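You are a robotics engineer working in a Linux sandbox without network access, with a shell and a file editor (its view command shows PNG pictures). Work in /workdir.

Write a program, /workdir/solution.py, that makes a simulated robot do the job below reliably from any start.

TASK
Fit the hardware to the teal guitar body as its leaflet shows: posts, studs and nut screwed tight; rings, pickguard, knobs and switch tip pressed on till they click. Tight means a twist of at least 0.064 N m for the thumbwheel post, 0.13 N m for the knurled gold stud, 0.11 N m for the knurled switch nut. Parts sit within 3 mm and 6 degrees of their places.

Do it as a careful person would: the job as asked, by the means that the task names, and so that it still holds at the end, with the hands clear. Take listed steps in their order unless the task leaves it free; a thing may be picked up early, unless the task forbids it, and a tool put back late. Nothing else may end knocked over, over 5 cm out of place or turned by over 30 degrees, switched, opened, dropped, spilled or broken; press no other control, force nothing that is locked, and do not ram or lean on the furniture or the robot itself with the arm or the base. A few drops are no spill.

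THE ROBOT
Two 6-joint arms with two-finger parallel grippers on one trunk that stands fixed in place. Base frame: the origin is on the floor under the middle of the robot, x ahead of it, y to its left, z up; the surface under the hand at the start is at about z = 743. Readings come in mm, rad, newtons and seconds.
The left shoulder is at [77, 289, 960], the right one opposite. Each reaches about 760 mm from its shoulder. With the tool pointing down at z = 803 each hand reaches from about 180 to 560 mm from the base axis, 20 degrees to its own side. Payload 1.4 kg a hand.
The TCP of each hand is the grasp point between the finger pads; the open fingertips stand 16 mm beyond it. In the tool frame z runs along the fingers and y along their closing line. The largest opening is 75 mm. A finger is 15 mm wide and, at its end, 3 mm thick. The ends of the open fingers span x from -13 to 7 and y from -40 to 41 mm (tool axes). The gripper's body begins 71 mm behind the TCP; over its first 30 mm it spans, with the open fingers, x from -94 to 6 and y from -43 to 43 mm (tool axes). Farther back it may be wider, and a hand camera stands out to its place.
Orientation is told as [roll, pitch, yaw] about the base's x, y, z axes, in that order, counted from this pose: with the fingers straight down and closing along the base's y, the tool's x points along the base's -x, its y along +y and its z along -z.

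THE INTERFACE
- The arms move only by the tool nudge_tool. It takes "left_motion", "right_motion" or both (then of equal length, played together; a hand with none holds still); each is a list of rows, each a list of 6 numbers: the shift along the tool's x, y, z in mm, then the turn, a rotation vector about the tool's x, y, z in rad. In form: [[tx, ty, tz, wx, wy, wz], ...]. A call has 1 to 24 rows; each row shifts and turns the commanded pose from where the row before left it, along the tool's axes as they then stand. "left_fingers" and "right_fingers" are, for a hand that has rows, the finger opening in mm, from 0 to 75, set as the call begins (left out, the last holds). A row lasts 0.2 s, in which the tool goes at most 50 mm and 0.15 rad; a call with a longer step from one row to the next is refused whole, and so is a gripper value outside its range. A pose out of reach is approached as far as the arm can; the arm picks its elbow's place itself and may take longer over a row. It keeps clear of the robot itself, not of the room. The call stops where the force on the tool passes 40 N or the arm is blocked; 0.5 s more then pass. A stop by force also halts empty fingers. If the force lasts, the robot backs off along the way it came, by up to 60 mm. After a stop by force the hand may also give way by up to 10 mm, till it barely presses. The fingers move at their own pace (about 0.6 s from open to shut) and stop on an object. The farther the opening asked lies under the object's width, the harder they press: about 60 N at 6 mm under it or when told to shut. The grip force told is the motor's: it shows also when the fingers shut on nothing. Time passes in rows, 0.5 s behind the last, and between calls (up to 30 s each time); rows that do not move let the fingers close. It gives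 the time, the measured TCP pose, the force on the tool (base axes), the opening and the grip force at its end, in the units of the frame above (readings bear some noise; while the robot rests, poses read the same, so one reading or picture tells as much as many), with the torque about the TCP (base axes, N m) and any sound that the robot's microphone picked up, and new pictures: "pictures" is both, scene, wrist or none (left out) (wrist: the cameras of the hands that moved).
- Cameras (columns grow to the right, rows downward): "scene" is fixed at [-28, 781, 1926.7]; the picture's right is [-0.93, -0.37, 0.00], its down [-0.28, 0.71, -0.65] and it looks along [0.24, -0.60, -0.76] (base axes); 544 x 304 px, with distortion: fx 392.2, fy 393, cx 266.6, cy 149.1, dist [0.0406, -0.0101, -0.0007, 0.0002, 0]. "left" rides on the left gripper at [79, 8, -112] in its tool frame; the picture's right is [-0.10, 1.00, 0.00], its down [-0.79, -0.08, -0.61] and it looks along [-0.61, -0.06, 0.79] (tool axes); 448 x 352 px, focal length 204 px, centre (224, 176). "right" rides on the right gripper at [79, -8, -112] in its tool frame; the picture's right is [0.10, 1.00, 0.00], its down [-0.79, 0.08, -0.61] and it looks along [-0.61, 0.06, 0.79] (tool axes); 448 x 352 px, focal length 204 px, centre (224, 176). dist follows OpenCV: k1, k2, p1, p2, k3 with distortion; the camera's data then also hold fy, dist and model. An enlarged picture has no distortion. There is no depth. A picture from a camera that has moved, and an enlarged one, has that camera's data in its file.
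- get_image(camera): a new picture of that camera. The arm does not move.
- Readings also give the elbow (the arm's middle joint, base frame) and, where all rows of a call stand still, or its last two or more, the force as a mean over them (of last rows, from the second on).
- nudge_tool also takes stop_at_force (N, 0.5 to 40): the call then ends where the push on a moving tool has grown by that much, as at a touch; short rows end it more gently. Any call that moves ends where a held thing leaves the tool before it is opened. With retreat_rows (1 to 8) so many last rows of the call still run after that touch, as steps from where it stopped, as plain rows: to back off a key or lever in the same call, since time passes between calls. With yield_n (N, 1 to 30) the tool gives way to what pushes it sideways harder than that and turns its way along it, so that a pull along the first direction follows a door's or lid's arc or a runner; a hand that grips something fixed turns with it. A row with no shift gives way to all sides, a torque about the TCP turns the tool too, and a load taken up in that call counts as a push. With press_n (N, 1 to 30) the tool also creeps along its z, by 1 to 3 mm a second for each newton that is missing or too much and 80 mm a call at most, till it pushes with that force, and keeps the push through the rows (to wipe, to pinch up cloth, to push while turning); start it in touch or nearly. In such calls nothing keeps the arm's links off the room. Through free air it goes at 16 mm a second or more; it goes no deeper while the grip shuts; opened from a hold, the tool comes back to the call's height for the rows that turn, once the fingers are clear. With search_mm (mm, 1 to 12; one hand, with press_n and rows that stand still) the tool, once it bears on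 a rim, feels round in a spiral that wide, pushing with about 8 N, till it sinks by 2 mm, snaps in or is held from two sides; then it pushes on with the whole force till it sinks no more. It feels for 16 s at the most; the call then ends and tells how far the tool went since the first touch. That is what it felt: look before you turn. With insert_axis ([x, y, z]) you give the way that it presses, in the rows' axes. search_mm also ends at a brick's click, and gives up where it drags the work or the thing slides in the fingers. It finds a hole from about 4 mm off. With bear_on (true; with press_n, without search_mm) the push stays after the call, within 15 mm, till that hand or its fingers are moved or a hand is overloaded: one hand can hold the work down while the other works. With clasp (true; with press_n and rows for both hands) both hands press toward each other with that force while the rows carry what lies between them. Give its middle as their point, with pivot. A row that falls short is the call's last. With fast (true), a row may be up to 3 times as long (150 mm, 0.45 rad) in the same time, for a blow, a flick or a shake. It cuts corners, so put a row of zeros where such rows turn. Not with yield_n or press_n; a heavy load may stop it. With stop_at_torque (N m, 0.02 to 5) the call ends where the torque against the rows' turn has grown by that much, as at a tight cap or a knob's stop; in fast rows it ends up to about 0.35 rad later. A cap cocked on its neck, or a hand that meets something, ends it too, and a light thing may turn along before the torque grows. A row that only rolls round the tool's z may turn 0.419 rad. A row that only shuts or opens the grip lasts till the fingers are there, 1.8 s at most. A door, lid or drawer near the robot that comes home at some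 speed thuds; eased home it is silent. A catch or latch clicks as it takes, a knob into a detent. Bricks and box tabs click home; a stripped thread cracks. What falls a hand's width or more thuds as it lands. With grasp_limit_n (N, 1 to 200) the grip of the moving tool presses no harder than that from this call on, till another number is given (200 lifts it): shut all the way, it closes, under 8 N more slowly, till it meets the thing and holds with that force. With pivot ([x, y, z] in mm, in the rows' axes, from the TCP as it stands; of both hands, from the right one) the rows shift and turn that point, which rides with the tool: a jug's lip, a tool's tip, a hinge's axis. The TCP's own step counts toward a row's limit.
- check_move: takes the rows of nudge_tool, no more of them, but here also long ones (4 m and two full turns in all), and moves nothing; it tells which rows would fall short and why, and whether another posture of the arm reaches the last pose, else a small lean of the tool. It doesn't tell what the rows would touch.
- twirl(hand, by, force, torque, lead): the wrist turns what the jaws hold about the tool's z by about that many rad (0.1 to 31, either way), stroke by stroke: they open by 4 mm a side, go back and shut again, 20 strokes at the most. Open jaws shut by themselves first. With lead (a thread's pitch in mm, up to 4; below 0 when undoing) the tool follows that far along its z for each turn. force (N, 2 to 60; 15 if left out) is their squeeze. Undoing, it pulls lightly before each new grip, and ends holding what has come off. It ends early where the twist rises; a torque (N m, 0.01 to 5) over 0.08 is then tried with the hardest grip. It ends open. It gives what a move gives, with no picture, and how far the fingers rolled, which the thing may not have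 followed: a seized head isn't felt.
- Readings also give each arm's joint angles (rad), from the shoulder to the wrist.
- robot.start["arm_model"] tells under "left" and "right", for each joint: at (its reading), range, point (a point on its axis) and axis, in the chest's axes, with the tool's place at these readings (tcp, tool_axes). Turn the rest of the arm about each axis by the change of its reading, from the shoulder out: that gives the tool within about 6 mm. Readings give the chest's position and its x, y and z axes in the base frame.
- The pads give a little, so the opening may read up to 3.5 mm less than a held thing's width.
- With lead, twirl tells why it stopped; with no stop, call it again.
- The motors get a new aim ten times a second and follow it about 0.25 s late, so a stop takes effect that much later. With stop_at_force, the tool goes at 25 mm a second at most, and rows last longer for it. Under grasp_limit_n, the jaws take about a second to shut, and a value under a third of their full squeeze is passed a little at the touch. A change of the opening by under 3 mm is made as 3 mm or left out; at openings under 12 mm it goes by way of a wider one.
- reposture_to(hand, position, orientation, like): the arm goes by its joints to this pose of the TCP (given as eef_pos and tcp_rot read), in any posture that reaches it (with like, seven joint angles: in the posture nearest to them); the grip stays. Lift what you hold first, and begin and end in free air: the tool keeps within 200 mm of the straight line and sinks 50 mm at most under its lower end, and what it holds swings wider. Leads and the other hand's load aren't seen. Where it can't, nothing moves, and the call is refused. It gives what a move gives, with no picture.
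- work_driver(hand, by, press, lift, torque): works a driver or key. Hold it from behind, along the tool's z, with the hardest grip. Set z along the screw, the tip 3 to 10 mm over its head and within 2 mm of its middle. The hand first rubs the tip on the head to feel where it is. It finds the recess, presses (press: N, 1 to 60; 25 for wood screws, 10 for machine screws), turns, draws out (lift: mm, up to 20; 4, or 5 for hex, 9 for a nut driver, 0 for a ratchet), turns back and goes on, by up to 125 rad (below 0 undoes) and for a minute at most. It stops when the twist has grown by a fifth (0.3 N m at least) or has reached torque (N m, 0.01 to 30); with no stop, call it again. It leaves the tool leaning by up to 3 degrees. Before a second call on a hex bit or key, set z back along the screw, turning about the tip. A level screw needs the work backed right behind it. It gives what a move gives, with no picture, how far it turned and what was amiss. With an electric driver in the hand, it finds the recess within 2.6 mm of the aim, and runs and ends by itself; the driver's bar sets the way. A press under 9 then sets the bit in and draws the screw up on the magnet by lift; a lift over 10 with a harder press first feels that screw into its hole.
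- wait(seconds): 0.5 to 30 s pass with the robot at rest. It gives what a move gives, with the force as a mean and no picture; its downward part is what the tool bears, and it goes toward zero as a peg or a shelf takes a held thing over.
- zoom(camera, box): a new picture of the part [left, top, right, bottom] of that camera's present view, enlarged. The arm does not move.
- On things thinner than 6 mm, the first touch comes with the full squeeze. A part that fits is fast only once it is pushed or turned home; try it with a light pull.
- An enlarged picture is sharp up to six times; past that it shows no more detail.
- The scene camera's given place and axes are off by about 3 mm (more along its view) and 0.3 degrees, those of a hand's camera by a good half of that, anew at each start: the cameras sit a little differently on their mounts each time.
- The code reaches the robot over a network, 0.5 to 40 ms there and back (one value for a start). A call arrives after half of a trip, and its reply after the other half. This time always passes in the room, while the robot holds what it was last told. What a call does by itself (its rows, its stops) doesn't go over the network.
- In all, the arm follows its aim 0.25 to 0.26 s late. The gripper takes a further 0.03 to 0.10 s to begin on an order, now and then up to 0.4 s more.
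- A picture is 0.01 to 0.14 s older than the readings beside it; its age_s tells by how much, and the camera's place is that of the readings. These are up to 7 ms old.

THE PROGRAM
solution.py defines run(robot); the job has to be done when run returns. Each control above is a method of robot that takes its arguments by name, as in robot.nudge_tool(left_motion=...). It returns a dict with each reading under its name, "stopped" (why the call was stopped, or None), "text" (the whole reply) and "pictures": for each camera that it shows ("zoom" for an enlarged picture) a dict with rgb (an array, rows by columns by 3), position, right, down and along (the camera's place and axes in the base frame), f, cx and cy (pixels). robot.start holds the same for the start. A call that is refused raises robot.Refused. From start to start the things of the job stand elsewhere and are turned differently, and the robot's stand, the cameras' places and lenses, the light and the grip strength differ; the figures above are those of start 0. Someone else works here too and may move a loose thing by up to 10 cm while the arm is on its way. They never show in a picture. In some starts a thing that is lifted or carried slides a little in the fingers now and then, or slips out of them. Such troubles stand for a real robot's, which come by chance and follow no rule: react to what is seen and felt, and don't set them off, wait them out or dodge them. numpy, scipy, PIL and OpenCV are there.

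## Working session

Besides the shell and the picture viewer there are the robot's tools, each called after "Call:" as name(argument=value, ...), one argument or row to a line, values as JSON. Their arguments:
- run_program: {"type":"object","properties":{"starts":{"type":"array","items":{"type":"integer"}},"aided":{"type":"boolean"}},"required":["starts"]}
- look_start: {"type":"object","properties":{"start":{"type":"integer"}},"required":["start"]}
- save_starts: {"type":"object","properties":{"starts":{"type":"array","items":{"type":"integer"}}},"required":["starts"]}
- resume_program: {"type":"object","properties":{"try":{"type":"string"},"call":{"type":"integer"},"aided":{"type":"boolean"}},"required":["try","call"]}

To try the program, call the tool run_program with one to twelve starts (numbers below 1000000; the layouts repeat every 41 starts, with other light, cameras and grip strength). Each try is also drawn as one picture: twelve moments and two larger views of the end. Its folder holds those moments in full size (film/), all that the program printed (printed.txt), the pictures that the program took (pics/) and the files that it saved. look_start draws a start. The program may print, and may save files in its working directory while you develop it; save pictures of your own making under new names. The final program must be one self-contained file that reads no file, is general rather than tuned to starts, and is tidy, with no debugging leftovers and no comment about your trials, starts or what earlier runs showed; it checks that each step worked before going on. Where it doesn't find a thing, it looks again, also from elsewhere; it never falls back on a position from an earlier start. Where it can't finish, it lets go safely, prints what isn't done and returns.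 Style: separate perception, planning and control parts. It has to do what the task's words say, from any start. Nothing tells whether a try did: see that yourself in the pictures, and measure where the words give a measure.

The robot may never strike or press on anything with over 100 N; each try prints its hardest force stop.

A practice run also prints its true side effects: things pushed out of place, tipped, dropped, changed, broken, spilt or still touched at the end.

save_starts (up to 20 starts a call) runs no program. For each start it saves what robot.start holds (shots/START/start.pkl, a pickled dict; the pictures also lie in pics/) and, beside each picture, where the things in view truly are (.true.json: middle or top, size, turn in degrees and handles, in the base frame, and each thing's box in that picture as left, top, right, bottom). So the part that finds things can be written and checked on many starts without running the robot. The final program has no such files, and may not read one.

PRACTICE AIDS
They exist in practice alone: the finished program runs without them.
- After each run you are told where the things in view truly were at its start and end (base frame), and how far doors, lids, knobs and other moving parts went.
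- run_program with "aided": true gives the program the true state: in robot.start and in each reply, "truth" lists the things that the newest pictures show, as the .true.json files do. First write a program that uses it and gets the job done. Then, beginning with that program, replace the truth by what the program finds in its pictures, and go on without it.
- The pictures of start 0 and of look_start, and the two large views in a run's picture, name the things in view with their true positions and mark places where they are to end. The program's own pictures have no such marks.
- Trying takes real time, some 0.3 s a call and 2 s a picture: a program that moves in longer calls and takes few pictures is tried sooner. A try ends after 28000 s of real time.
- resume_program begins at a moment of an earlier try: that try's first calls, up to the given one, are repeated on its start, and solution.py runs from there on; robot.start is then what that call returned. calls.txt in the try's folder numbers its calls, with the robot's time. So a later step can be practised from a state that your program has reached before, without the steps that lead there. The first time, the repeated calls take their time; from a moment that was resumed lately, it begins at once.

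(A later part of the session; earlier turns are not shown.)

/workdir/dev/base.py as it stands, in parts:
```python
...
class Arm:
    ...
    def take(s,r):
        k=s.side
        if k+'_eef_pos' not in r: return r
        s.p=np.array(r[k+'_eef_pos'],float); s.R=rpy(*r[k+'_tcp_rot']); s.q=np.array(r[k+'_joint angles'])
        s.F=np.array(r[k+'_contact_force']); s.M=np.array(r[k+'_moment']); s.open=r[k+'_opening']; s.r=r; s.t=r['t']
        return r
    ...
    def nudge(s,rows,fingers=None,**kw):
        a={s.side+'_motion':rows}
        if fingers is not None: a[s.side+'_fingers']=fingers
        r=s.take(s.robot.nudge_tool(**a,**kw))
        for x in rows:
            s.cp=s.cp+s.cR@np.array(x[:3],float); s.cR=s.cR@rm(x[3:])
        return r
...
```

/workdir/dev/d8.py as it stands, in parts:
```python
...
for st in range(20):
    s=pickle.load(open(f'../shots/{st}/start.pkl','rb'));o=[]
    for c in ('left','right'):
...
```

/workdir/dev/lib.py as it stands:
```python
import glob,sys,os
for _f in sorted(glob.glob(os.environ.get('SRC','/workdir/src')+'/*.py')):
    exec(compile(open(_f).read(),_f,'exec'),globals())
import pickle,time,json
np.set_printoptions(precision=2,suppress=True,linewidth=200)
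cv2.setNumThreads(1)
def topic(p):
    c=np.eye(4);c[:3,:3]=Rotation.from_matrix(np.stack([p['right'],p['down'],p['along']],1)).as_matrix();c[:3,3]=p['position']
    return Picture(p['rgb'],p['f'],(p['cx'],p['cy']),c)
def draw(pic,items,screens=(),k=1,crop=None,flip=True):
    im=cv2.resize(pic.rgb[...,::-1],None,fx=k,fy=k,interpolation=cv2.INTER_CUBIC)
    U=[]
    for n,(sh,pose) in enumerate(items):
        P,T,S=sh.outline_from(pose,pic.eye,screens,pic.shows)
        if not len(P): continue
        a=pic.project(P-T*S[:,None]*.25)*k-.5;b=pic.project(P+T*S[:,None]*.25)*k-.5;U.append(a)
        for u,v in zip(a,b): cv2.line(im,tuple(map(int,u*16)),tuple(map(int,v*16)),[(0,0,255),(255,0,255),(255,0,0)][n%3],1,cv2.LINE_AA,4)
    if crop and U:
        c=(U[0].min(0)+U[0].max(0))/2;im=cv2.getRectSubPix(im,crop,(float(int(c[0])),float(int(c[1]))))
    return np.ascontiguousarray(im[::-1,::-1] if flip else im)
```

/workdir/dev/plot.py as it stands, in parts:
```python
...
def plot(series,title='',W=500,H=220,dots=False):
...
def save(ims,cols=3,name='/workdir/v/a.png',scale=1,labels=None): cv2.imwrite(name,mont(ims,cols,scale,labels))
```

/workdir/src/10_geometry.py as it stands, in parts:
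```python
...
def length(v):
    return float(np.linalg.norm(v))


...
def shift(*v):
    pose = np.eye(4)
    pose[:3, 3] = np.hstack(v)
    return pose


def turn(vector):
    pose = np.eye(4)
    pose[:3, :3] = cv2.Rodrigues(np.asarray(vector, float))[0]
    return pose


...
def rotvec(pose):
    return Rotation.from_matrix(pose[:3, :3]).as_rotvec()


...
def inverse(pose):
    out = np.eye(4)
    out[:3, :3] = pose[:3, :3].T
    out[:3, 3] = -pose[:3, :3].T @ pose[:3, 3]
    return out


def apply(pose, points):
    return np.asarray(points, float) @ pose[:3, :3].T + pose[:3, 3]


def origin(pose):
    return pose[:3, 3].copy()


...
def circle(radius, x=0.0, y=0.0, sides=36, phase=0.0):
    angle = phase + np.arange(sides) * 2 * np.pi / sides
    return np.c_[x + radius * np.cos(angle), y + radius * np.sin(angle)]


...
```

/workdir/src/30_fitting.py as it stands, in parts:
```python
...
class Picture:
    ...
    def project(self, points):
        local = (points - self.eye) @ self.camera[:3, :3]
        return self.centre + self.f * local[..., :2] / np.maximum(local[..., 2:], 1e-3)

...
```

View /workdir/v/a.png

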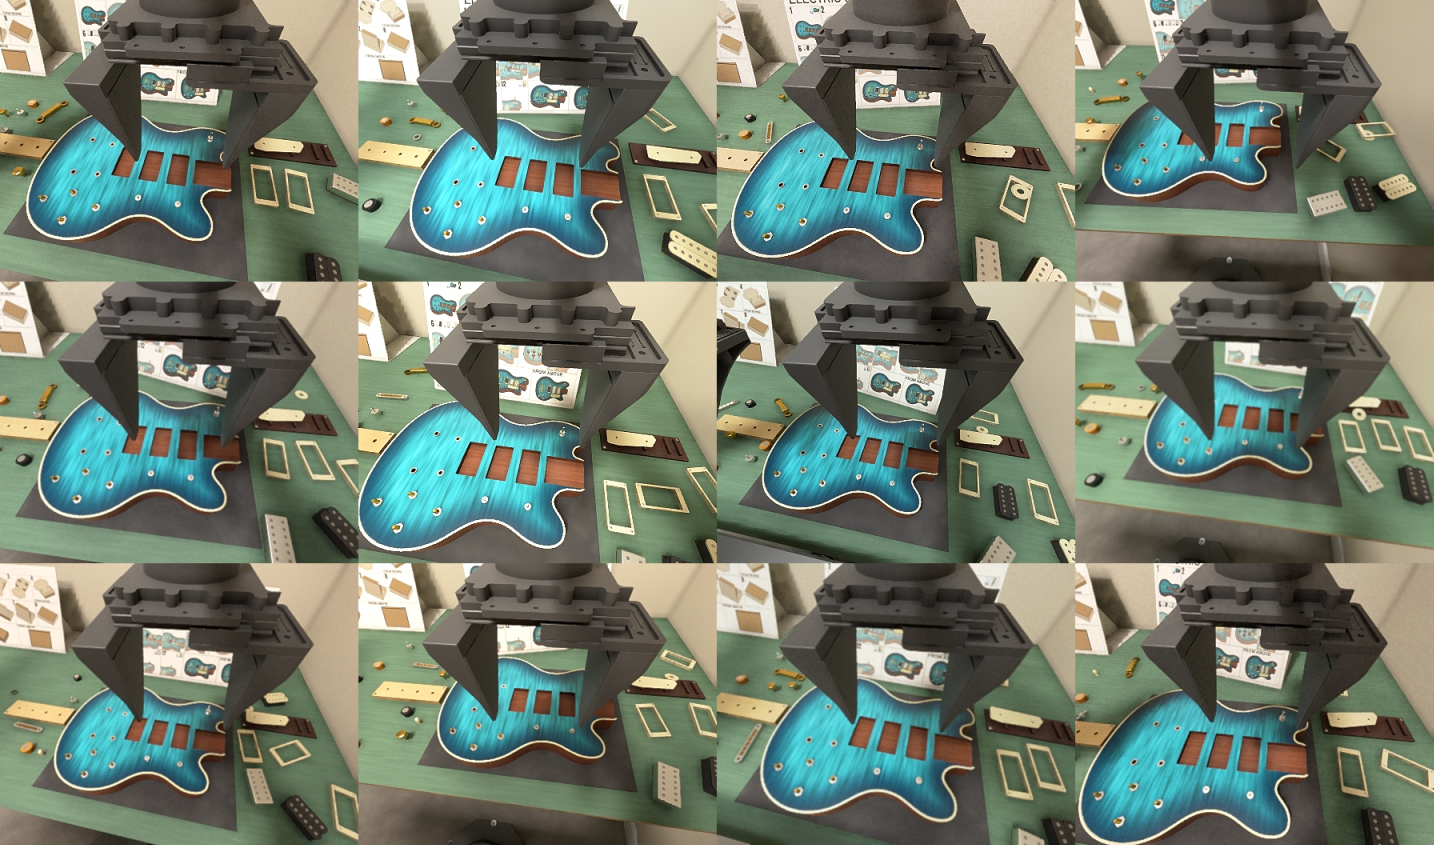

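```bash
cd /workdir/dev && cat dims.py && cat > d9.py <<'E'
from lib import *; from plot import *
G=pickle.load(open('G8.pkl','rb'))
def tool(p):
    T=np.eye(4);T[:3,:3]=p['R'];T[:3,3]=p['p'];return T
ims=[]
for n in ('fin75','fin20','fin0'):
    p=G[n];pic=topic(p);T=tool(p);print(p['cam'],p['f'],pic.size,p['open'],(inverse(T)@pic.camera).round(4).tolist())
    for sg in ((-1,1) if n=='fin75' else (0,)):
        im=pic.rgb[...,::-1].copy()
        for s in (-1,1):
            for u in pic.project(apply(T@shift(0,s*p['open']/2,0),FINGERS[s][0].corners)): cv2.circle(im,tuple(map(int,u)),2,(0,0,255),-1)
        c=pic.project(apply(T,[0,sg*p['open']/2,-3]))
        ims.append(np.ascontiguousarray(cv2.getRectSubPix(im,(330,400),tuple(map(float,c)))[::-1,::-1]))
for n in ('side0_15','side75_15'):
    ims.append(cv2.resize(G['F'+n]['rgb'][::-1,::-1,::-1],None,fx=1,fy=1)[:400,60:390])
    im=G[n]['rgb'][::-1,::-1,::-1];k=min(330/im.shape[1],400/im.shape[0]);ims.append(cv2.resize(im,None,fx=k,fy=k))
save(ims,4)
E
python d9.py
```

```text
from lib import *; import lib,re,inspect
def tune(src,call,views,sigma=1.0,iters=(5,3,3,2),fixed=(),tie=None):
    """views: list of [pictures, pose, screens]; float literals in src are free"""
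    lits=[l for l in dict.fromkeys(re.findall(r'(?<![\w.])\d+\.\d+',src)) if l not in fixed]
    x0=np.array([float(l) for l in lits]);x=x0.copy()
    code=compile(re.sub(r'(?<![\w.])\d+\.\d+',lambda m:'_x[%d]'%lits.index(m[0]) if m[0] in lits else m[0],src),'m','exec')
    def build(x,c):
        g=dict(vars(lib));g['_x']=x;exec(code,g);return eval(c,g)
    n=len(x)
    for reach in iters:
        sh={};D={}
        for c in set(v[3] if len(v)>3 else call for v in views):
            sh[c]=build(x,c);d=[]
            for i in range(n):
                for e in (1e-4,-1e-4):
                    s2=build(x+np.eye(n)[i]*e,c)
                    if len(s2.edges)==len(sh[c].edges): d.append((s2.edges[:,:3]-sh[c].edges[:,:3])/e);break
                else: d.append(sh[c].edges[:,:3]*0)
            D[c]=np.array(d)
        from scipy.spatial import cKDTree
        N=n+6*len(views);Js=[];Ms=[]
        for k,v in enumerate(views):
            c=v[3] if len(v)>3 else call
            m=Matches(sh[c],v[1],v[0],v[2],reach)
            if not m.count: continue
            idx=cKDTree(sh[c].edges[:,:3]).query(apply(inverse(v[1]),m.points))[1]
            J=np.zeros((m.count,N));J[:,:n]=np.einsum('pij,ij->ip',D[c][:,idx],m.slopes@v[1][:3,:3])
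            J[:,n+6*k:n+6*k+6]=np.c_[m.slopes,np.cross(m.points-origin(v[1]),m.slopes)];Js.append(J);Ms.append(m)
        pr=np.r_[np.full(n,sigma**-2*30),np.tile(tie or [.1]*3+[300]*3,len(views))];st=np.zeros(N);off=np.r_[x-x0,np.zeros(N-n)]
        for w in np.geomspace(reach,1.2,4):
            H=np.diag(pr);b=-pr*off
            for m,J in zip(Ms,Js):
                o,wt=m.choose(J@st,w);W=J.T*wt*m.span/3;H=H+W@J;b=b+W@o
            st=np.linalg.solve(H,b)
        x+=st[:n]
        for k,v in enumerate(views):
            d=st[n+6*k:n+6*k+6];v[1]=shift(d[:3])@turn_about(origin(v[1]),d[3:])@v[1]
    new=re.sub(r'(?<![\w.])\d+\.\d+',lambda m:'%.2f'%x[lits.index(m[0])] if m[0] in lits else m[0],src)
    return dict(zip(lits,x.round(2).tolist())),(lambda c=call:build(x,c)),new
def locate(sh,pose,pic,reach=15,yaws=(0,),screens=(),loose=(8,.06)):
    ppm=pic.f/pic.depth(origin(pose))
    F=EdgeField(pic,min(40/sh.radius,2.5)/ppm)
    c=max((F.slide(sh,turn_about(origin(pose),Z*y)@pose,screens,reach) for y in yaws),key=lambda r:r[0])
    return fit(sh,c[1],[pic],screens,loose,reaches=(12,8,4,3))
left 817.9 [868 632] 75.0 [[-0.0988, -0.7866, -0.6095, 79.1296], [0.9951, -0.0786, -0.0599, 8.2782], [-0.0007, -0.6124, 0.7906, -111.936], [0.0, 0.0, 0.0, 1.0]]
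left 817.9 [868 632] 20.0 [[-0.0975, -0.7871, -0.6091, 79.1442], [0.9952, -0.0771, -0.0597, 8.2276], [0.0001, -0.612, 0.7909, -111.7464], [0.0, 0.0, 0.0, 1.0]]
left 817.9 [868 632] 0.0 [[-0.0975, -0.7875, -0.6085, 79.0229], [0.9952, -0.0765, -0.0604, 8.4273], [0.001, -0.6115, 0.7912, -111.7068], [0.0, 0.0, 0.0, 1.0]]
```

View /workdir/v/a.png

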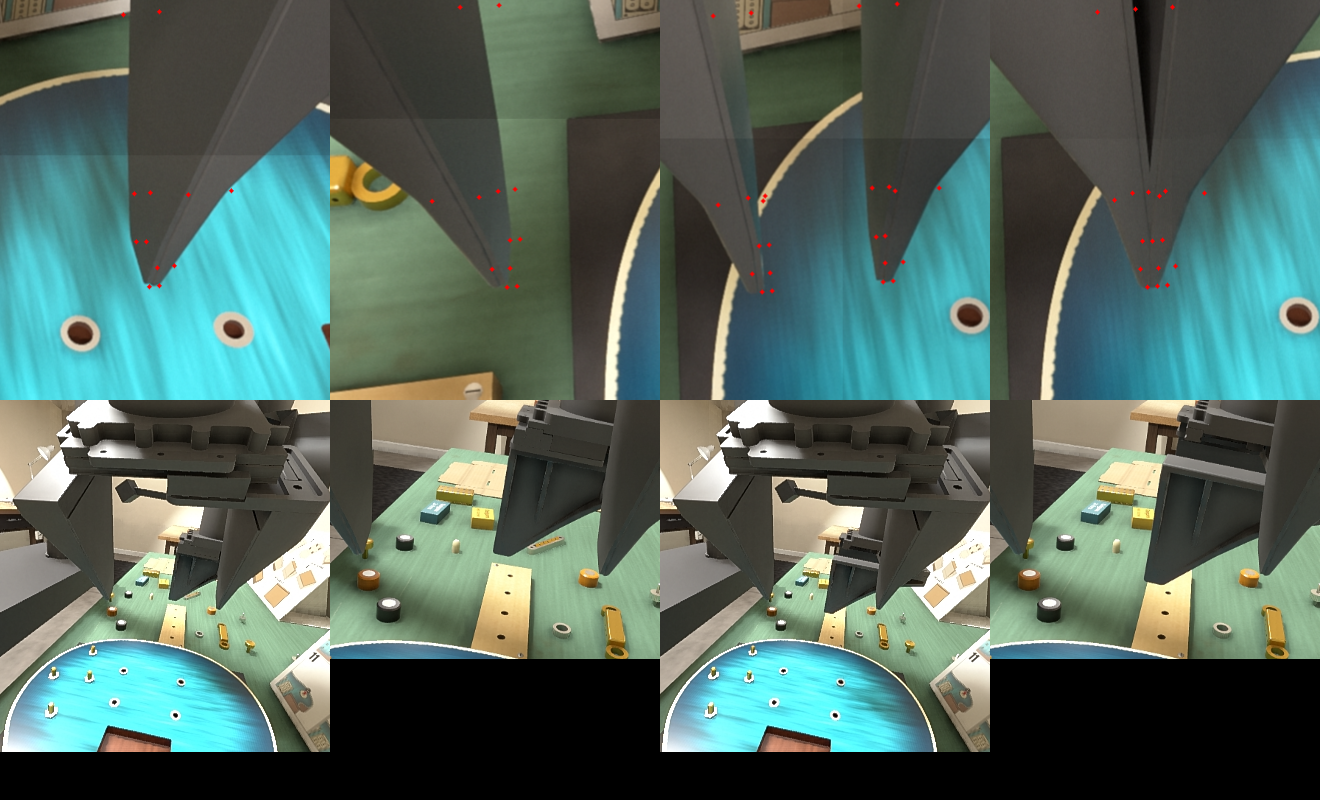

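```bash
cd /workdir && rm -f dev/V9.pkl && cat > src/15_kinematics.py <<'E'
# =====================================================================================================
# KINEMATICS: six angles (azimuth, shoulder, elbow, wrist pitch, wrist yaw, roll), alike for both arms
# =====================================================================================================

LINKS = np.array([(0, 0, 0), (20, 0, 0), (0, 0, 264), (-60, 0, 245), (0, 0, 73.9), (0, 0, 0), (44, 0, 166.5)])
AXES = np.array([Z, Y, Y, Y, -X, -Z])
RANGES = np.array([(-2.5, 2.5), (-1.535, 2.059), (0.25, 3.054), (-1.535, 1.535), (-1.535, 1.535), (-2.059, 2.059)])
DOWN = np.diag([-1.0, 1.0, -1.0, 1.0])


def joint_frames(base, angles):
    """The frames of the six joints and of the tool, for one set of angles or an array of them."""
    angles = np.asarray(angles, float)
    frame, frames = shift(base), []
    for k, axis in enumerate(AXES):
        cross = np.zeros((4, 4))
        cross[:3, :3] = np.cross(np.eye(3), axis)
        angle = angles[..., k, None, None]
        frame = frame @ shift(LINKS[k]) @ (np.eye(4) + np.sin(angle) * cross + (1 - np.cos(angle)) * (cross @ cross))
        frames.append(frame)
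    return frames + [frame @ shift(LINKS[-1])]


def forward(base, angles):
    return joint_frames(base, angles)[-1]


def jacobian_at(base, angles, point):
    """How a point that rides on the tool shifts, and how the tool turns, with each joint."""
    frames = joint_frames(base, angles)[:-1]
    axes = np.array([frame[:3, :3] @ axis for frame, axis in zip(frames, AXES)])
    return np.vstack([np.cross(axes, point - np.array([origin(frame) for frame in frames])).T, axes.T])


def backward(base, tools):
    """The angles for one tool pose or an array of them, elbow up; not numbers where it is too far."""
    wrist = tools[..., :3, 3] - tools[..., :3, :3] @ LINKS[-1] - base
    azimuth = np.arctan2(wrist[..., 1], wrist[..., 0])
    out = np.stack([np.cos(azimuth), np.sin(azimuth), 0 * azimuth], -1)
    side = np.einsum("...i,...ij->...j", np.cross(Z, out), tools[..., :3, :3])
    pitch = np.arctan2((out * tools[..., :3, 2]).sum(-1), tools[..., 2, 2]) % (2 * np.pi)
    far = (out * wrist).sum(-1) - LINKS[1, 0] - LINKS[4, 2] * np.sin(pitch)
    high = wrist[..., 2] - LINKS[4, 2] * np.cos(pitch)
    upper, fore = length(LINKS[2]), length(LINKS[3])
    with np.errstate(invalid="ignore"):
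        bend = np.arccos((far ** 2 + high ** 2 - upper ** 2 - fore ** 2) / (2 * upper * fore))
    shoulder = np.arctan2(far, high) - np.arctan2(fore * np.sin(bend), upper + fore * np.cos(bend))
    elbow = bend - np.arctan2(LINKS[3, 0], LINKS[3, 2])
    return np.stack([azimuth, shoulder, elbow, pitch - shoulder - elbow, np.arcsin(np.clip(side[..., 2], -1, 1)),
                     np.arctan2(-side[..., 0], side[..., 1])], -1)


def leeway(angles):
    """How far the angles are from the nearest joint limit; negative beyond it."""
    return np.nan_to_num(np.minimum(angles - RANGES[:, 0], RANGES[:, 1] - angles).min(-1), nan=-1.0)


def hand_pose(point, yaw=0.0, tilt=0.0):
    """Fingers down with the camera behind them; tilt swings the fingers away from the camera's side."""
    return shift(point) @ turn(Z * yaw) @ turn(-Y * tilt) @ DOWN
E
cat > dev/a0.py <<'E'
from lib import *
LOG=[];SH=[]
class A0:
    def __init__(s,robot,side):
        s.robot,s.side=robot,side;s.sg=1 if side=='left' else -1;s.base=np.array([60,300.*s.sg,960]);s.take(robot.start);s.aim=s.q.copy();s.tag=''
    def take(s,r):
        q=r[s.side+'_joint angles'];s.q=np.array([-s.sg*q[0],q[1],q[3],q[4],s.sg*(q[5]-np.pi/2),s.sg*q[6]]);s.r=r;return r
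    def log(s,r,kind,n=0):
        s.take(r);LOG.append(dict(side=s.side,tag=s.tag,kind=kind,n=n,q=s.q,aim=s.aim.copy(),r={k:v for k,v in r.items() if k not in('pictures','truth')}));return r
    def repost(s,q):
        T=forward(s.base,q);r=s.robot.reposture_to(hand=s.side,position=origin(T).tolist(),orientation=Rotation.from_matrix((T@DOWN)[:3,:3]).as_euler('xyz').tolist());s.aim=np.array(q);return s.log(r,'repost')
    def rows(s,aims):
        P=forward(s.base,np.vstack([s.aim,aims]));return [np.r_[origin(d),rotvec(d)].tolist() for d in (inverse(a)@b for a,b in zip(P,P[1:]))]
    def cmd(s,aims,fingers=None,**kw):
        if fingers is not None: kw[s.side+'_fingers']=fingers
        r=s.robot.nudge_tool(**{s.side+'_motion':s.rows(aims)},**kw);s.aim=np.array(aims[-1]);s.log(r,'cmd',len(aims))
        if r['stopped'] or any('out of reach' in k for k in r): print('STOP',s.tag,r['stopped']);s.aim=s.q.copy()
        return r
    def path(s,q,still=3):
        for n in range(1,22):
            u=(1-np.cos(np.pi*np.arange(1,n+1)/n))/2*.6+.4*np.arange(1,n+1)/n;A=s.aim+u[:,None]*(q-s.aim);R=np.array(s.rows(A))
            if np.linalg.norm(R[:,:3],axis=1).max()<45 and np.linalg.norm(R[:,3:],axis=1).max()<.145: return list(A)+[q]*still
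    def go(s,q,still=3,**kw):
        p=s.path(q,still)
        if p is None: s.go((s.aim+q)/2,0);return s.go(q,still,**kw)
        return s.cmd(p,**kw)
    def zoom(s,box):
        r=s.robot.zoom(camera=s.side,box=[float(b) for b in box]);p=dict(r['pictures']['zoom']);p.update(side=s.side,tag=s.tag,i=len(LOG)-1,keys=[k for k in r]);SH.append(p);return p
def dump(): pickle.dump((LOG,SH),open('log.pkl','wb'))
E
cat > solution.py <<'E'
import sys; sys.path.insert(0,'/workdir/dev')
from a0 import *
def run(robot):
    rng=np.random.default_rng(1);T0=time.time()
    g=np.array([t['centre'] for t in robot.start['truth'] if 'guard' in t['name']][0])+[-115,306,30]
    pickle.dump((robot.start,g),open('start.pkl','wb'))
    arms=[A0(robot,'right'),A0(robot,'left')]
    try:
        for a in arms: a.repost(backward(a.base,hand_pose([330,330*a.sg,970])))
        for a in arms:
            n=0;a.tag='pose'
            while n<24:
                p=g+[rng.uniform(-100,100),rng.uniform(-120,200),rng.uniform(60,150)];yaw=rng.uniform(-2,2);pit=rng.uniform(-.3,.6)
                if length(p[:2]+np.array([np.cos(yaw),np.sin(yaw)])*pit*150-g[:2]-[0,40])>120: continue
                q=backward(a.base,hand_pose(p,yaw,pit)@turn(X*rng.uniform(-.3,.3)))
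                if leeway(q)<.12 or min(f[1,3] for f in joint_frames(a.base,q))<-450: continue
                pa=a.path(q)
                if pa is None or forward(a.base,pa)[:,2,3].min()<840 or 'short' in robot.check_move(**{a.side+'_motion':a.rows(pa)})['text']: continue
                a.cmd(pa);n+=1
                for b in ([0,0,224,176],[224,0,448,176]): a.zoom(b)
            band=np.array([4,15,10,6,7,9])*1e-3
            for rr in (300,480):
                q0=backward(a.base,hand_pose([60+rr*.85,a.sg*(300-rr*.53),880],-.56*a.sg,.15));a.tag='move';a.go(q0)
                a.tag='step%d'%rr
                for i in range(30):
                    d=rng.choice([-1,1],6)*(band*rng.uniform(.3,2.0,6))-.25*(a.q-q0)
                    a.cmd([a.q+d]*3)
                    if i%10==9:
                        for w in (1,5): a.log(robot.wait(seconds=w),'wait',w)
                a.tag='ramp%d'%rr
                for sg in (1,-1):
                    for i in range(16): a.cmd([a.aim+sg*band*.3*[1,1,-1,1,1,1]]*2)
            a.tag='noise'
            for i in range(4): a.log(robot.wait(seconds=.5),'wait',.5);a.zoom([150,100,298,216])
            a.tag='move';spot=g+([55,15,0] if a.sg<0 else [0,195,0])
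            a.go(backward(a.base,hand_pose(spot+[0,0,80],-.6*a.sg)),fingers=0);a.tag='press'
            for z in range(44,-50,-6):
                r=a.go(backward(a.base,hand_pose(spot+[0,0,z],-.6*a.sg)));a.zoom([74,0,374,236])
                if r[a.side+'_contact_force'][2]>24 or r['stopped']: break
            a.tag='move';a.go(backward(a.base,hand_pose(spot+[0,0,90],-.6*a.sg)));a.go(backward(a.base,hand_pose([330,330*a.sg,970])),fingers=75)
    finally: dump();print(time.time()-T0)
E
cd dev && python - <<'E'
from a0 import *
class R: pass
E=[]
for st in range(20):
    R.start=pickle.load(open(f'../shots/{st}/start.pkl','rb'))
    for side in('left','right'):
        a=A0(R,side);a.take({side+'_joint angles':R.start['arm_model'][side]['at']});T=forward(a.base,a.q);m=R.start['arm_model'][side]
        M=inverse(T)@topic(R.start['pictures'][side]).camera
        E.append(np.r_[origin(T)-m['tcp']-[0,0,960],abs(backward(a.base,T)-a.q).max(),abs(T[:3,:3].T-m['tool_axes']).max()*1e3,origin(M)*[1,a.sg,1],rotvec(M)*1e3,R.start['pictures'][side]['f']])
E=np.array(E);print(E[::2].mean(0),E[::2].std(0),E[1::2].mean(0),E[1::2].std(0),sep='\n');print({k:v for k,v in R.start['pictures'][side].items() if k!='rgb'})
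E
```

```text
[  -0.      0.01   -0.1     0.      0.1    79.13    7.82 -111.84 -496.01 -547.4  1601.4   204.5 ]
[0.04 0.03 0.03 0.   0.03 0.36 0.39 0.13 0.88 1.23 0.84 0.  ]
[  -0.01    0.01   -0.1     0.      0.11   79.34    7.71 -113.29 -533.15 -483.69 1415.26  204.5 ]
[0.03 0.03 0.05 0.   0.04 0.87 0.79 0.12 0.88 1.21 0.86 0.  ]
{'position': array([ 173.7, -308.5, 1137.5]), 'right': array([-0.11,  0.99,  0.01]), 'down': array([0.78, 0.08, 0.62]), 'along': array([ 0.61,  0.07, -0.79]), 'f': 204.5, 'cx': 224.0, 'cy': 176.0, 'age_s': 0.031}
```

Call:
run_program(
  starts=[1,2,4],
  aided=true,
)

```text
start 1: the program ran to its end; ended at 589 s after 556 calls; force stops 0; side effects: none; picture: runs/010_start1/film.png
truly, at the start (base frame, mm): cream humbucker middle [285.0, -396.0, 751.0], turned -24.0 degrees; silver humbucker middle [222.0, -523.0, 751.0], turned -93.0 degrees; saddle bridge middle [438.0, 449.0, 746.0], turned -37.0 degrees; gold tailpiece middle [509.0, 235.0, 747.0], turned -4.0 degrees; round switch plate middle [331.0, -552.0, 741.0], turned 112.0 degrees; thumbwheel post middle [645.0, 172.0, 755.0], turned 111.0 degrees; thumbwheel post middle [574.0, 321.0, 755.0], turned -165.0 degrees; knurled gold stud middle [556.0, 190.0, 753.0], turned 143.0 degrees; knurled gold stud middle [200.0, 314.0, 753.0], turned -143.0 degrees; pickup ring middle [383.0, -382.0, 744.0], turned -89.0 degrees; pickup ring middle [336.0, -484.0, 744.0], turned -80.0 degrees; pickup ring middle [619.0, -440.0, 744.0], turned -59.0 degrees; cream pickguard middle [483.0, -435.0, 755.0], turned -92.0 degrees; amber volume knob middle [493.0, 350.0, 748.0], turned -143.0 degrees; amber volume knob middle [229.0, 249.0, 748.0], turned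 37.0 degrees; black tone knob middle [237.0, 366.0, 748.0], turned 84.0 degrees
truly, at the end (base frame, mm): cream humbucker middle [285.0, -396.0, 751.0], turned -24.0 degrees; black humbucker middle [209.0, -427.0, 751.0], turned 23.0 degrees; saddle bridge middle [438.0, 449.0, 746.0], turned -37.0 degrees; gold tailpiece middle [509.0, 235.0, 747.0], turned -4.0 degrees; round switch plate middle [331.0, -552.0, 741.0], turned 112.0 degrees; thumbwheel post middle [645.0, 172.0, 755.0], turned 111.0 degrees; thumbwheel post middle [574.0, 321.0, 755.0], turned -165.0 degrees; knurled gold stud middle [556.0, 190.0, 753.0], turned 143.0 degrees; knurled gold stud middle [200.0, 314.0, 753.0], turned -143.0 degrees; pickup ring middle [383.0, -382.0, 744.0], turned -89.0 degrees; pickup ring middle [336.0, -484.0, 744.0], turned -80.0 degrees; pickup ring middle [619.0, -440.0, 744.0], turned -59.0 degrees; cream pickguard middle [483.0, -435.0, 755.0], turned -92.0 degrees; amber volume knob middle [493.0, 350.0, 748.0], turned -143.0 degrees; amber volume knob middle [229.0, 249.0, 748.0], turned 37.0 degrees; black tone knob middle [237.0, 366.0, 748.0], turned 84.0 degrees
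411.42224764823914

start 2: the program ran to its end; ended at 582 s after 554 calls; force stops 0; side effects: none; picture: runs/010_start2/film.png
truly, at the start (base frame, mm): cream humbucker middle [243.0, -538.0, 751.0], turned 46.0 degrees; silver humbucker middle [257.0, -460.0, 751.0], turned 84.0 degrees; black humbucker middle [214.0, -632.0, 751.0], turned -169.0 degrees; saddle bridge middle [487.0, 80.0, 746.0], turned -60.0 degrees; gold tailpiece middle [349.0, 303.0, 747.0], turned -37.0 degrees; round switch plate middle [394.0, -560.0, 746.0], turned -158.0 degrees; thumbwheel post middle [247.0, 211.0, 755.0], turned -153.0 degrees; thumbwheel post middle [450.0, 198.0, 755.0], turned -109.0 degrees; knurled gold stud middle [628.0, 120.0, 753.0], turned 104.0 degrees; knurled gold stud middle [234.0, 164.0, 753.0], turned 67.0 degrees; pickup ring middle [607.0, -468.0, 744.0], turned -55.0 degrees; pickup ring middle [380.0, -548.0, 744.0], turned -119.0 degrees; pickup ring middle [377.0, -662.0, 744.0], turned 84.0 degrees; cream pickguard middle [486.0, -515.0, 755.0], turned -90.0 degrees; amber volume knob middle [532.0, 302.0, 748.0], turned 174.0 degrees; amber volume knob middle [469.0, 142.0, 748.0], turned -126.0 degrees
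truly, at the end (base frame, mm): cream humbucker middle [243.0, -538.0, 751.0], turned 46.0 degrees; silver humbucker middle [257.0, -460.0, 751.0], turned 84.0 degrees; black humbucker middle [214.0, -632.0, 751.0], turned -169.0 degrees; saddle bridge middle [487.0, 80.0, 746.0], turned -60.0 degrees; gold tailpiece middle [349.0, 303.0, 747.0], turned -37.0 degrees; round switch plate middle [394.0, -560.0, 746.0], turned -158.0 degrees; thumbwheel post middle [247.0, 211.0, 755.0], turned -153.0 degrees; thumbwheel post middle [450.0, 198.0, 755.0], turned -109.0 degrees; knurled gold stud middle [628.0, 120.0, 753.0], turned 104.0 degrees; knurled gold stud middle [234.0, 164.0, 753.0], turned 67.0 degrees; pickup ring middle [607.0, -468.0, 744.0], turned -55.0 degrees; pickup ring middle [380.0, -548.0, 744.0], turned -119.0 degrees; pickup ring middle [377.0, -662.0, 744.0], turned 84.0 degrees; cream pickguard middle [486.0, -515.0, 755.0], turned -90.0 degrees; amber volume knob middle [532.0, 302.0, 748.0], turned 174.0 degrees; amber volume knob middle [469.0, 142.0, 748.0], turned -126.0 degrees
419.2749664783478

start 4: the program ran to its end; ended at 583 s after 556 calls; force stops 0; side effects: none; picture: runs/010_start4/film.png
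truly, at the start (base frame, mm): cream humbucker middle [276.0, -596.0, 751.0], turned -176.0 degrees; silver humbucker middle [275.0, -392.0, 751.0], turned 87.0 degrees; black humbucker middle [299.0, -502.0, 751.0], turned -56.0 degrees; saddle bridge middle [320.0, 284.0, 746.0], turned 73.0 degrees; gold tailpiece middle [558.0, 189.0, 747.0], turned 101.0 degrees; round switch plate middle [646.0, -556.0, 741.0], turned 149.0 degrees; thumbwheel post middle [478.0, 159.0, 755.0], turned 27.0 degrees; knurled gold stud middle [392.0, 362.0, 753.0], turned 88.0 degrees; knurled gold stud middle [334.0, 201.0, 753.0], turned 66.0 degrees; pickup ring middle [428.0, -428.0, 744.0], turned -97.0 degrees; pickup ring middle [433.0, -511.0, 744.0], turned -85.0 degrees; pickup ring middle [394.0, -587.0, 744.0], turned 101.0 degrees; cream pickguard middle [545.0, -467.0, 755.0], turned -90.0 degrees; amber volume knob middle [759.0, 118.0, 748.0], turned -143.0 degrees; amber volume knob middle [524.0, 301.0, 748.0], turned -159.0 degrees; black tone knob middle [321.0, 346.0, 748.0], turned 8.0 degrees
truly, at the end (base frame, mm): cream humbucker middle [276.0, -596.0, 751.0], turned -176.0 degrees; silver humbucker middle [275.0, -392.0, 751.0], turned 87.0 degrees; black humbucker middle [299.0, -502.0, 751.0], turned -56.0 degrees; saddle bridge middle [320.0, 284.0, 746.0], turned 73.0 degrees; gold tailpiece middle [558.0, 189.0, 747.0], turned 101.0 degrees; round switch plate middle [646.0, -556.0, 741.0], turned 149.0 degrees; thumbwheel post middle [604.0, 105.0, 755.0], turned 96.0 degrees; thumbwheel post middle [478.0, 159.0, 755.0], turned 27.0 degrees; knurled gold stud middle [392.0, 362.0, 753.0], turned 88.0 degrees; knurled gold stud middle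 [334.0, 201.0, 753.0], turned 66.0 degrees; pickup ring middle [428.0, -428.0, 744.0], turned -97.0 degrees; pickup ring middle [433.0, -511.0, 744.0], turned -85.0 degrees; pickup ring middle [394.0, -587.0, 744.0], turned 101.0 degrees; cream pickguard middle [545.0, -467.0, 755.0], turned -90.0 degrees; amber volume knob middle [759.0, 118.0, 748.0], turned -143.0 degrees; amber volume knob middle [524.0, 301.0, 748.0], turned -159.0 degrees
414.02401781082153
```

```bash
cd /workdir/dev && cat > d10.py <<'E'
from lib import *; from plot import *
ims=[]
L,S=pickle.load(open(f'../runs/010_start1/log.pkl','rb'));print(S[0]['keys'],[p['age_s'] for p in S[:6]]);print(L[40]['r']['text'])
for tag in ('ramp480','step480','pose'):
    R=[l for l in L if l['side']=='right' and l['tag']==tag];q=np.array([l['q'] for l in R]);a=np.array([l['aim'] for l in R])
    for j in range(6):
        if tag=='pose': ims.append(plot([(np.diff(q[:,j]),(a-q)[1:,j]*1e3)],'J%d lag vs travel'%j,H=160,dots=True))
        else: ims.append(plot([(q[:,j]-q[0,j])*1e3,(a[:,j]-q[0,j])*1e3],tag+' J%d q(blue) aim(red)'%j,H=160))
save(ims)
E
python d10.py
```

```text
['stopped', 'text', '2.00 times; it has an f, cx and cy of its own', 'truth', 'pictures'] [0.038, 0.035, 0.031, 0.027, 0.042, 0.039]
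t: 114.1
left_eef_pos: [329.4, 330.3, 970.8]
left_tcp_rot: [0.004, -0.005, -0.002]
left_contact_force: [0.3, -0.5, -0.1]
left_mean force: [-0.13, -0.09, -0.14]
left_moment: [-0.01, 0.0, -0.02]
left_opening: 75.0
left_finger_force: 0.0
left_joint angles: [-0.094, 0.159, 0.0, 1.691, 1.288, 1.573, -0.096]
left_elbow: [121.1, 306.1, 1220.9]
right_eef_pos: [316.7, -143.7, 881.3]
right_tcp_rot: [-0.007, -0.155, 0.581]
right_contact_force: [0.1, -0.3, -0.6]
right_mean force: [-0.14, -0.49, -0.31]
right_moment: [-0.01, 0.0, 0.0]
right_opening: 75.0
right_finger_force: 0.0
right_joint angles: [0.553, 0.199, 0.0, 1.991, 0.796, 1.574, -0.028]
right_elbow: [121.3, -262.0, 1219.0]
right joints allow a turn about the tool's z of: [2.094, -2.094]
chest position: [-0.1, -0.3, 960.1]
chest axes: [[1.0, 0.0, 0.0], [0.0, 1.0, 0.0], [0.0, 0.0, 1.0]]
```

View /workdir/v/a.png

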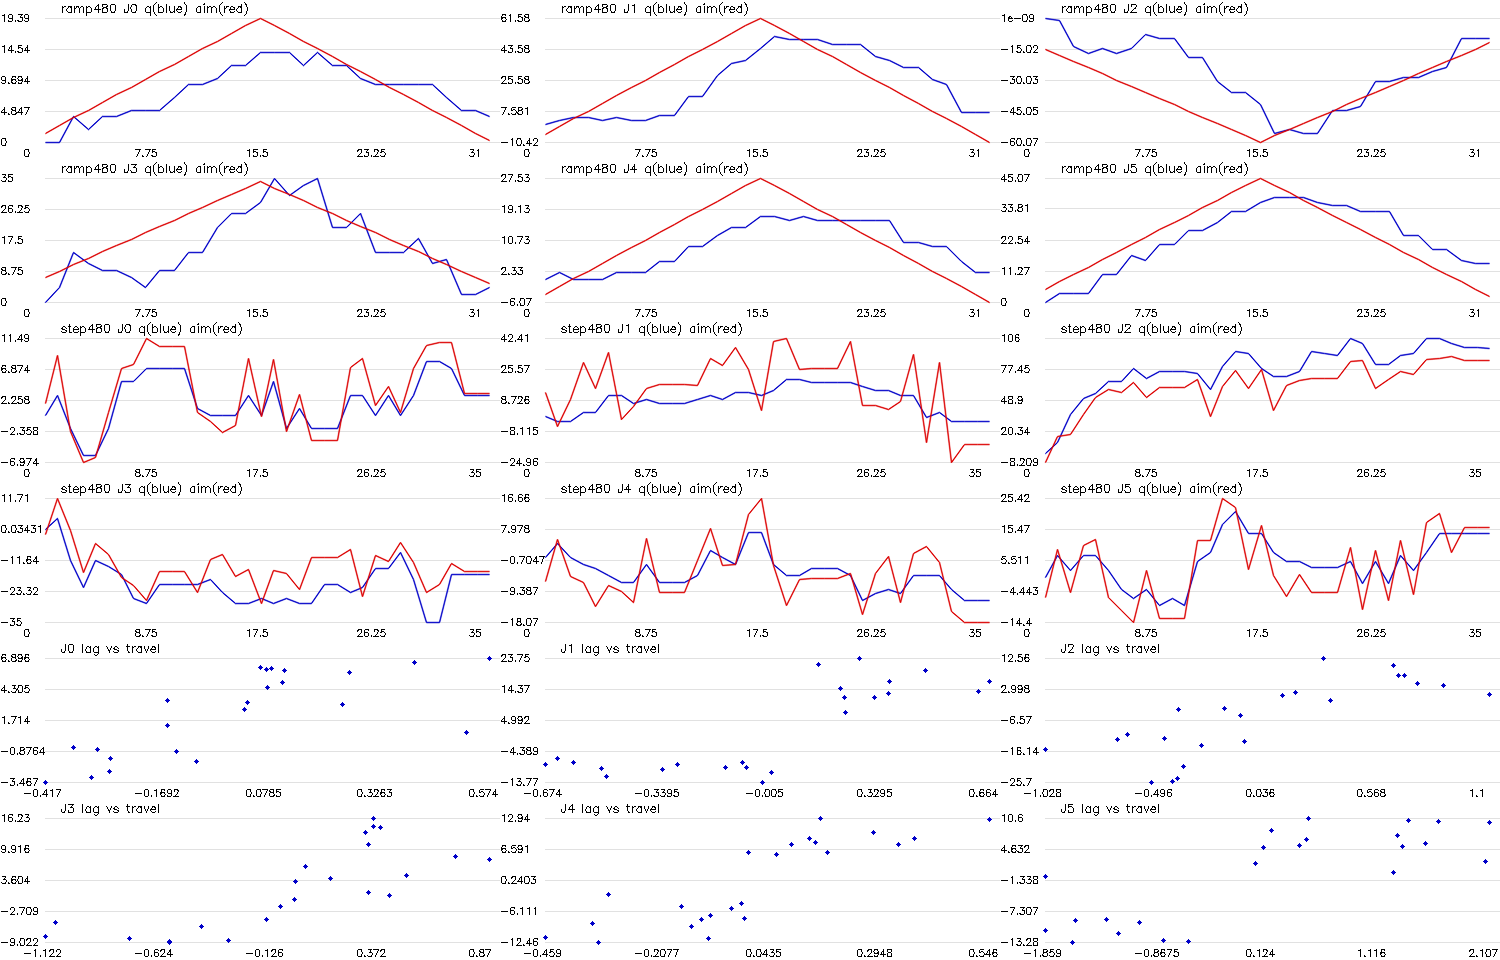

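```bash
cd /workdir/dev && cat > d10.py <<'E'
from lib import *; from plot import *
ims=[]
L,S=pickle.load(open(f'../runs/010_start1/log.pkl','rb'))
def tau(l):
    s=l['side'];b=[60,300 if s=='left' else -300,960];J=jacobian_at(b,l['q'],origin(forward(b,l['q'])));return J[:3].T@l['r'].get(s+'_mean force',l['r'][s+'_contact_force'])/1e3+J[3:].T@l['r'][s+'_moment']
for tag in ('ramp480','ramp300','press'):
    R=[l for l in L if l['side']=='right' and l['tag']==tag];q=np.array([l['q'] for l in R]);a=np.array([l['aim'] for l in R]);t=np.array([tau(l) for l in R])
    for j in range(6):
        ims.append(plot([(q[:,j]-q[0,j])*1e3*(tag!='press'),(a[:,j]-q[:,j])*1e3,-t[:,j]/[80,80,80,10,10,10][j]*1e3],tag+' J%d q(blue) lag(red) tau/kp(green)'%j,H=150))
save(ims)
for l in R: print(origin(forward([60,-300,960],l['aim'])),l['r']['right_eef_pos'],l['r']['right_mean force'],l['r']['right_moment'],(l['aim']-l['q'])*1e3,tau(l))
print([l['r']['t'] for l in L[26:44]])
E
python d10.py
```

```text
[ 423. -114.  829.] [424.5, -111.8, 838.7] [0.03, 0.72, 0.78] [-0.05, -0.03, -0.01] [-4.19 24.97  0.04 -2.41  7.2  13.19] [ 0.25 -0.35 -0.28 -0.06  0.04 -0.03]
[ 423. -114.  823.] [424.2, -112.3, 830.6] [0.32, 0.54, 0.89] [-0.02, 0.02, -0.03] [-4.19 18.77  1.98 -5.16  7.2  11.19] [ 0.11 -0.39 -0.32 -0.07  0.04 -0.04]
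[ 423. -114.  817.] [424.2, -112.7, 824.7] [0.57, 0.91, 0.73] [-0.03, 0.02, -0.03] [-3.19 19.99 -1.75 -2.64  7.2  11.19] [ 0.19 -0.38 -0.41 -0.16  0.07 -0.05]
[ 423. -114.  811.] [424.6, -112.8, 818.4] [0.16, 0.37, 0.97] [0.01, -0.02, -0.05] [-3.19 19.6  -0.15 -1.86  7.2   9.19] [ 0.05 -0.45 -0.32 -0.06  0.03 -0.06]
[ 423. -114.  805.] [424.8, -113.1, 813.6] [-0.59, 0.13, 0.83] [0.0, 0.0, -0.02] [-3.19 21.61 -2.2  -3.82  7.2   9.19] [ 0.14 -0.26 -0.01  0.14  0.06 -0.04]
[ 423. -114.  799.] [424.6, -113.1, 807.2] [-0.09, 0.25, 0.75] [-0.02, -0.02, 0.01] [-3.19 22.   -2.89 -2.52  7.2   9.19] [ 0.12 -0.31 -0.17  0.01  0.01 -0.  ]
[ 423. -114.  793.] [424.3, -113.4, 801.7] [0.13, 0.29, 3.42] [-0.02, -0.03, -0.03] [-1.19 23.77 -5.22 -2.95  7.2   9.19] [ 0.05 -1.39 -0.76  0.06 -0.02 -0.04]
[ 423. -114.  787.] [424.2, -113.3, 801.5] [0.31, 0.78, 5.7] [-0.04, 0.03, -0.03] [ -3.19  33.9    1.82 -20.13   7.2    9.19] [ 0.2  -2.27 -1.27  0.12  0.04 -0.05]
[ 423. -114.  781.] [424.2, -113.3, 801.3] [0.36, 0.95, 7.95] [-0.05, 0.06, -0.02] [ -3.19  44.39   8.25 -35.04   7.2    9.19] [ 0.26 -3.14 -1.72  0.21  0.05 -0.04]
[ 423. -114.  775.] [424.3, -113.3, 801.0] [-0.55, 0.35, 10.56] [-0.04, 0.03, 0.01] [ -3.19  55.23  14.05 -51.69   7.2    9.19] [ 0.24 -4.02 -1.9   0.54  0.01 -0.01]
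[ 423. -114.  769.] [424.3, -113.4, 800.8] [-1.43, 0.32, 12.84] [-0.03, 0.01, -0.04] [ -3.19  64.42  19.25 -68.08   7.2    9.19] [ 0.34 -4.8  -2.09  0.8   0.06 -0.08]
[ 423. -114.  763.] [424.3, -113.4, 800.5] [-0.22, 0.97, 15.59] [-0.03, 0.07, -0.04] [ -3.19  75.94  21.84 -82.19   7.2    9.19] [ 0.35 -6.03 -3.03  0.64  0.07 -0.07]
[ 423. -114.  757.] [424.2, -113.2, 800.4] [-0.68, 0.15, 17.66] [-0.09, 0.13, 0.0] [ -3.19  87.79  25.83 -98.03   7.2    9.19] [ 0.18 -6.63 -3.08  0.99 -0.05 -0.01]
[ 423. -114.  751.] [424.2, -113.2, 800.2] [-1.08, 0.05, 19.48] [-0.03, 0.12, -0.03] [  -3.19   99.97   29.23 -113.6     7.2     9.19] [ 0.19 -7.31 -3.33  1.12  0.01 -0.05]
[ 423. -114.  745.] [424.2, -113.1, 800.0] [-1.33, -0.28, 22.19] [0.0, 0.08, -0.01] [  -3.19  112.45   32.02 -126.88    7.2     9.19] [ 0.14 -8.37 -3.79  1.26 -0.03 -0.02]
[ 423. -114.  739.] [424.3, -113.2, 799.5] [-2.5, -0.46, 24.2] [-0.08, 0.07, 0.01] [  -3.19  123.25   34.23 -141.89    7.2     9.19] [ 0.31 -8.93 -3.76  1.65 -0.05 -0.02]
[93.3, 94.5, 95.6, 96.8, 97.9, 99.0, 100.2, 101.3, 102.5, 103.6, 104.8, 106.3, 111.8, 113.0, 114.1, 115.2, 116.4, 117.5]
```

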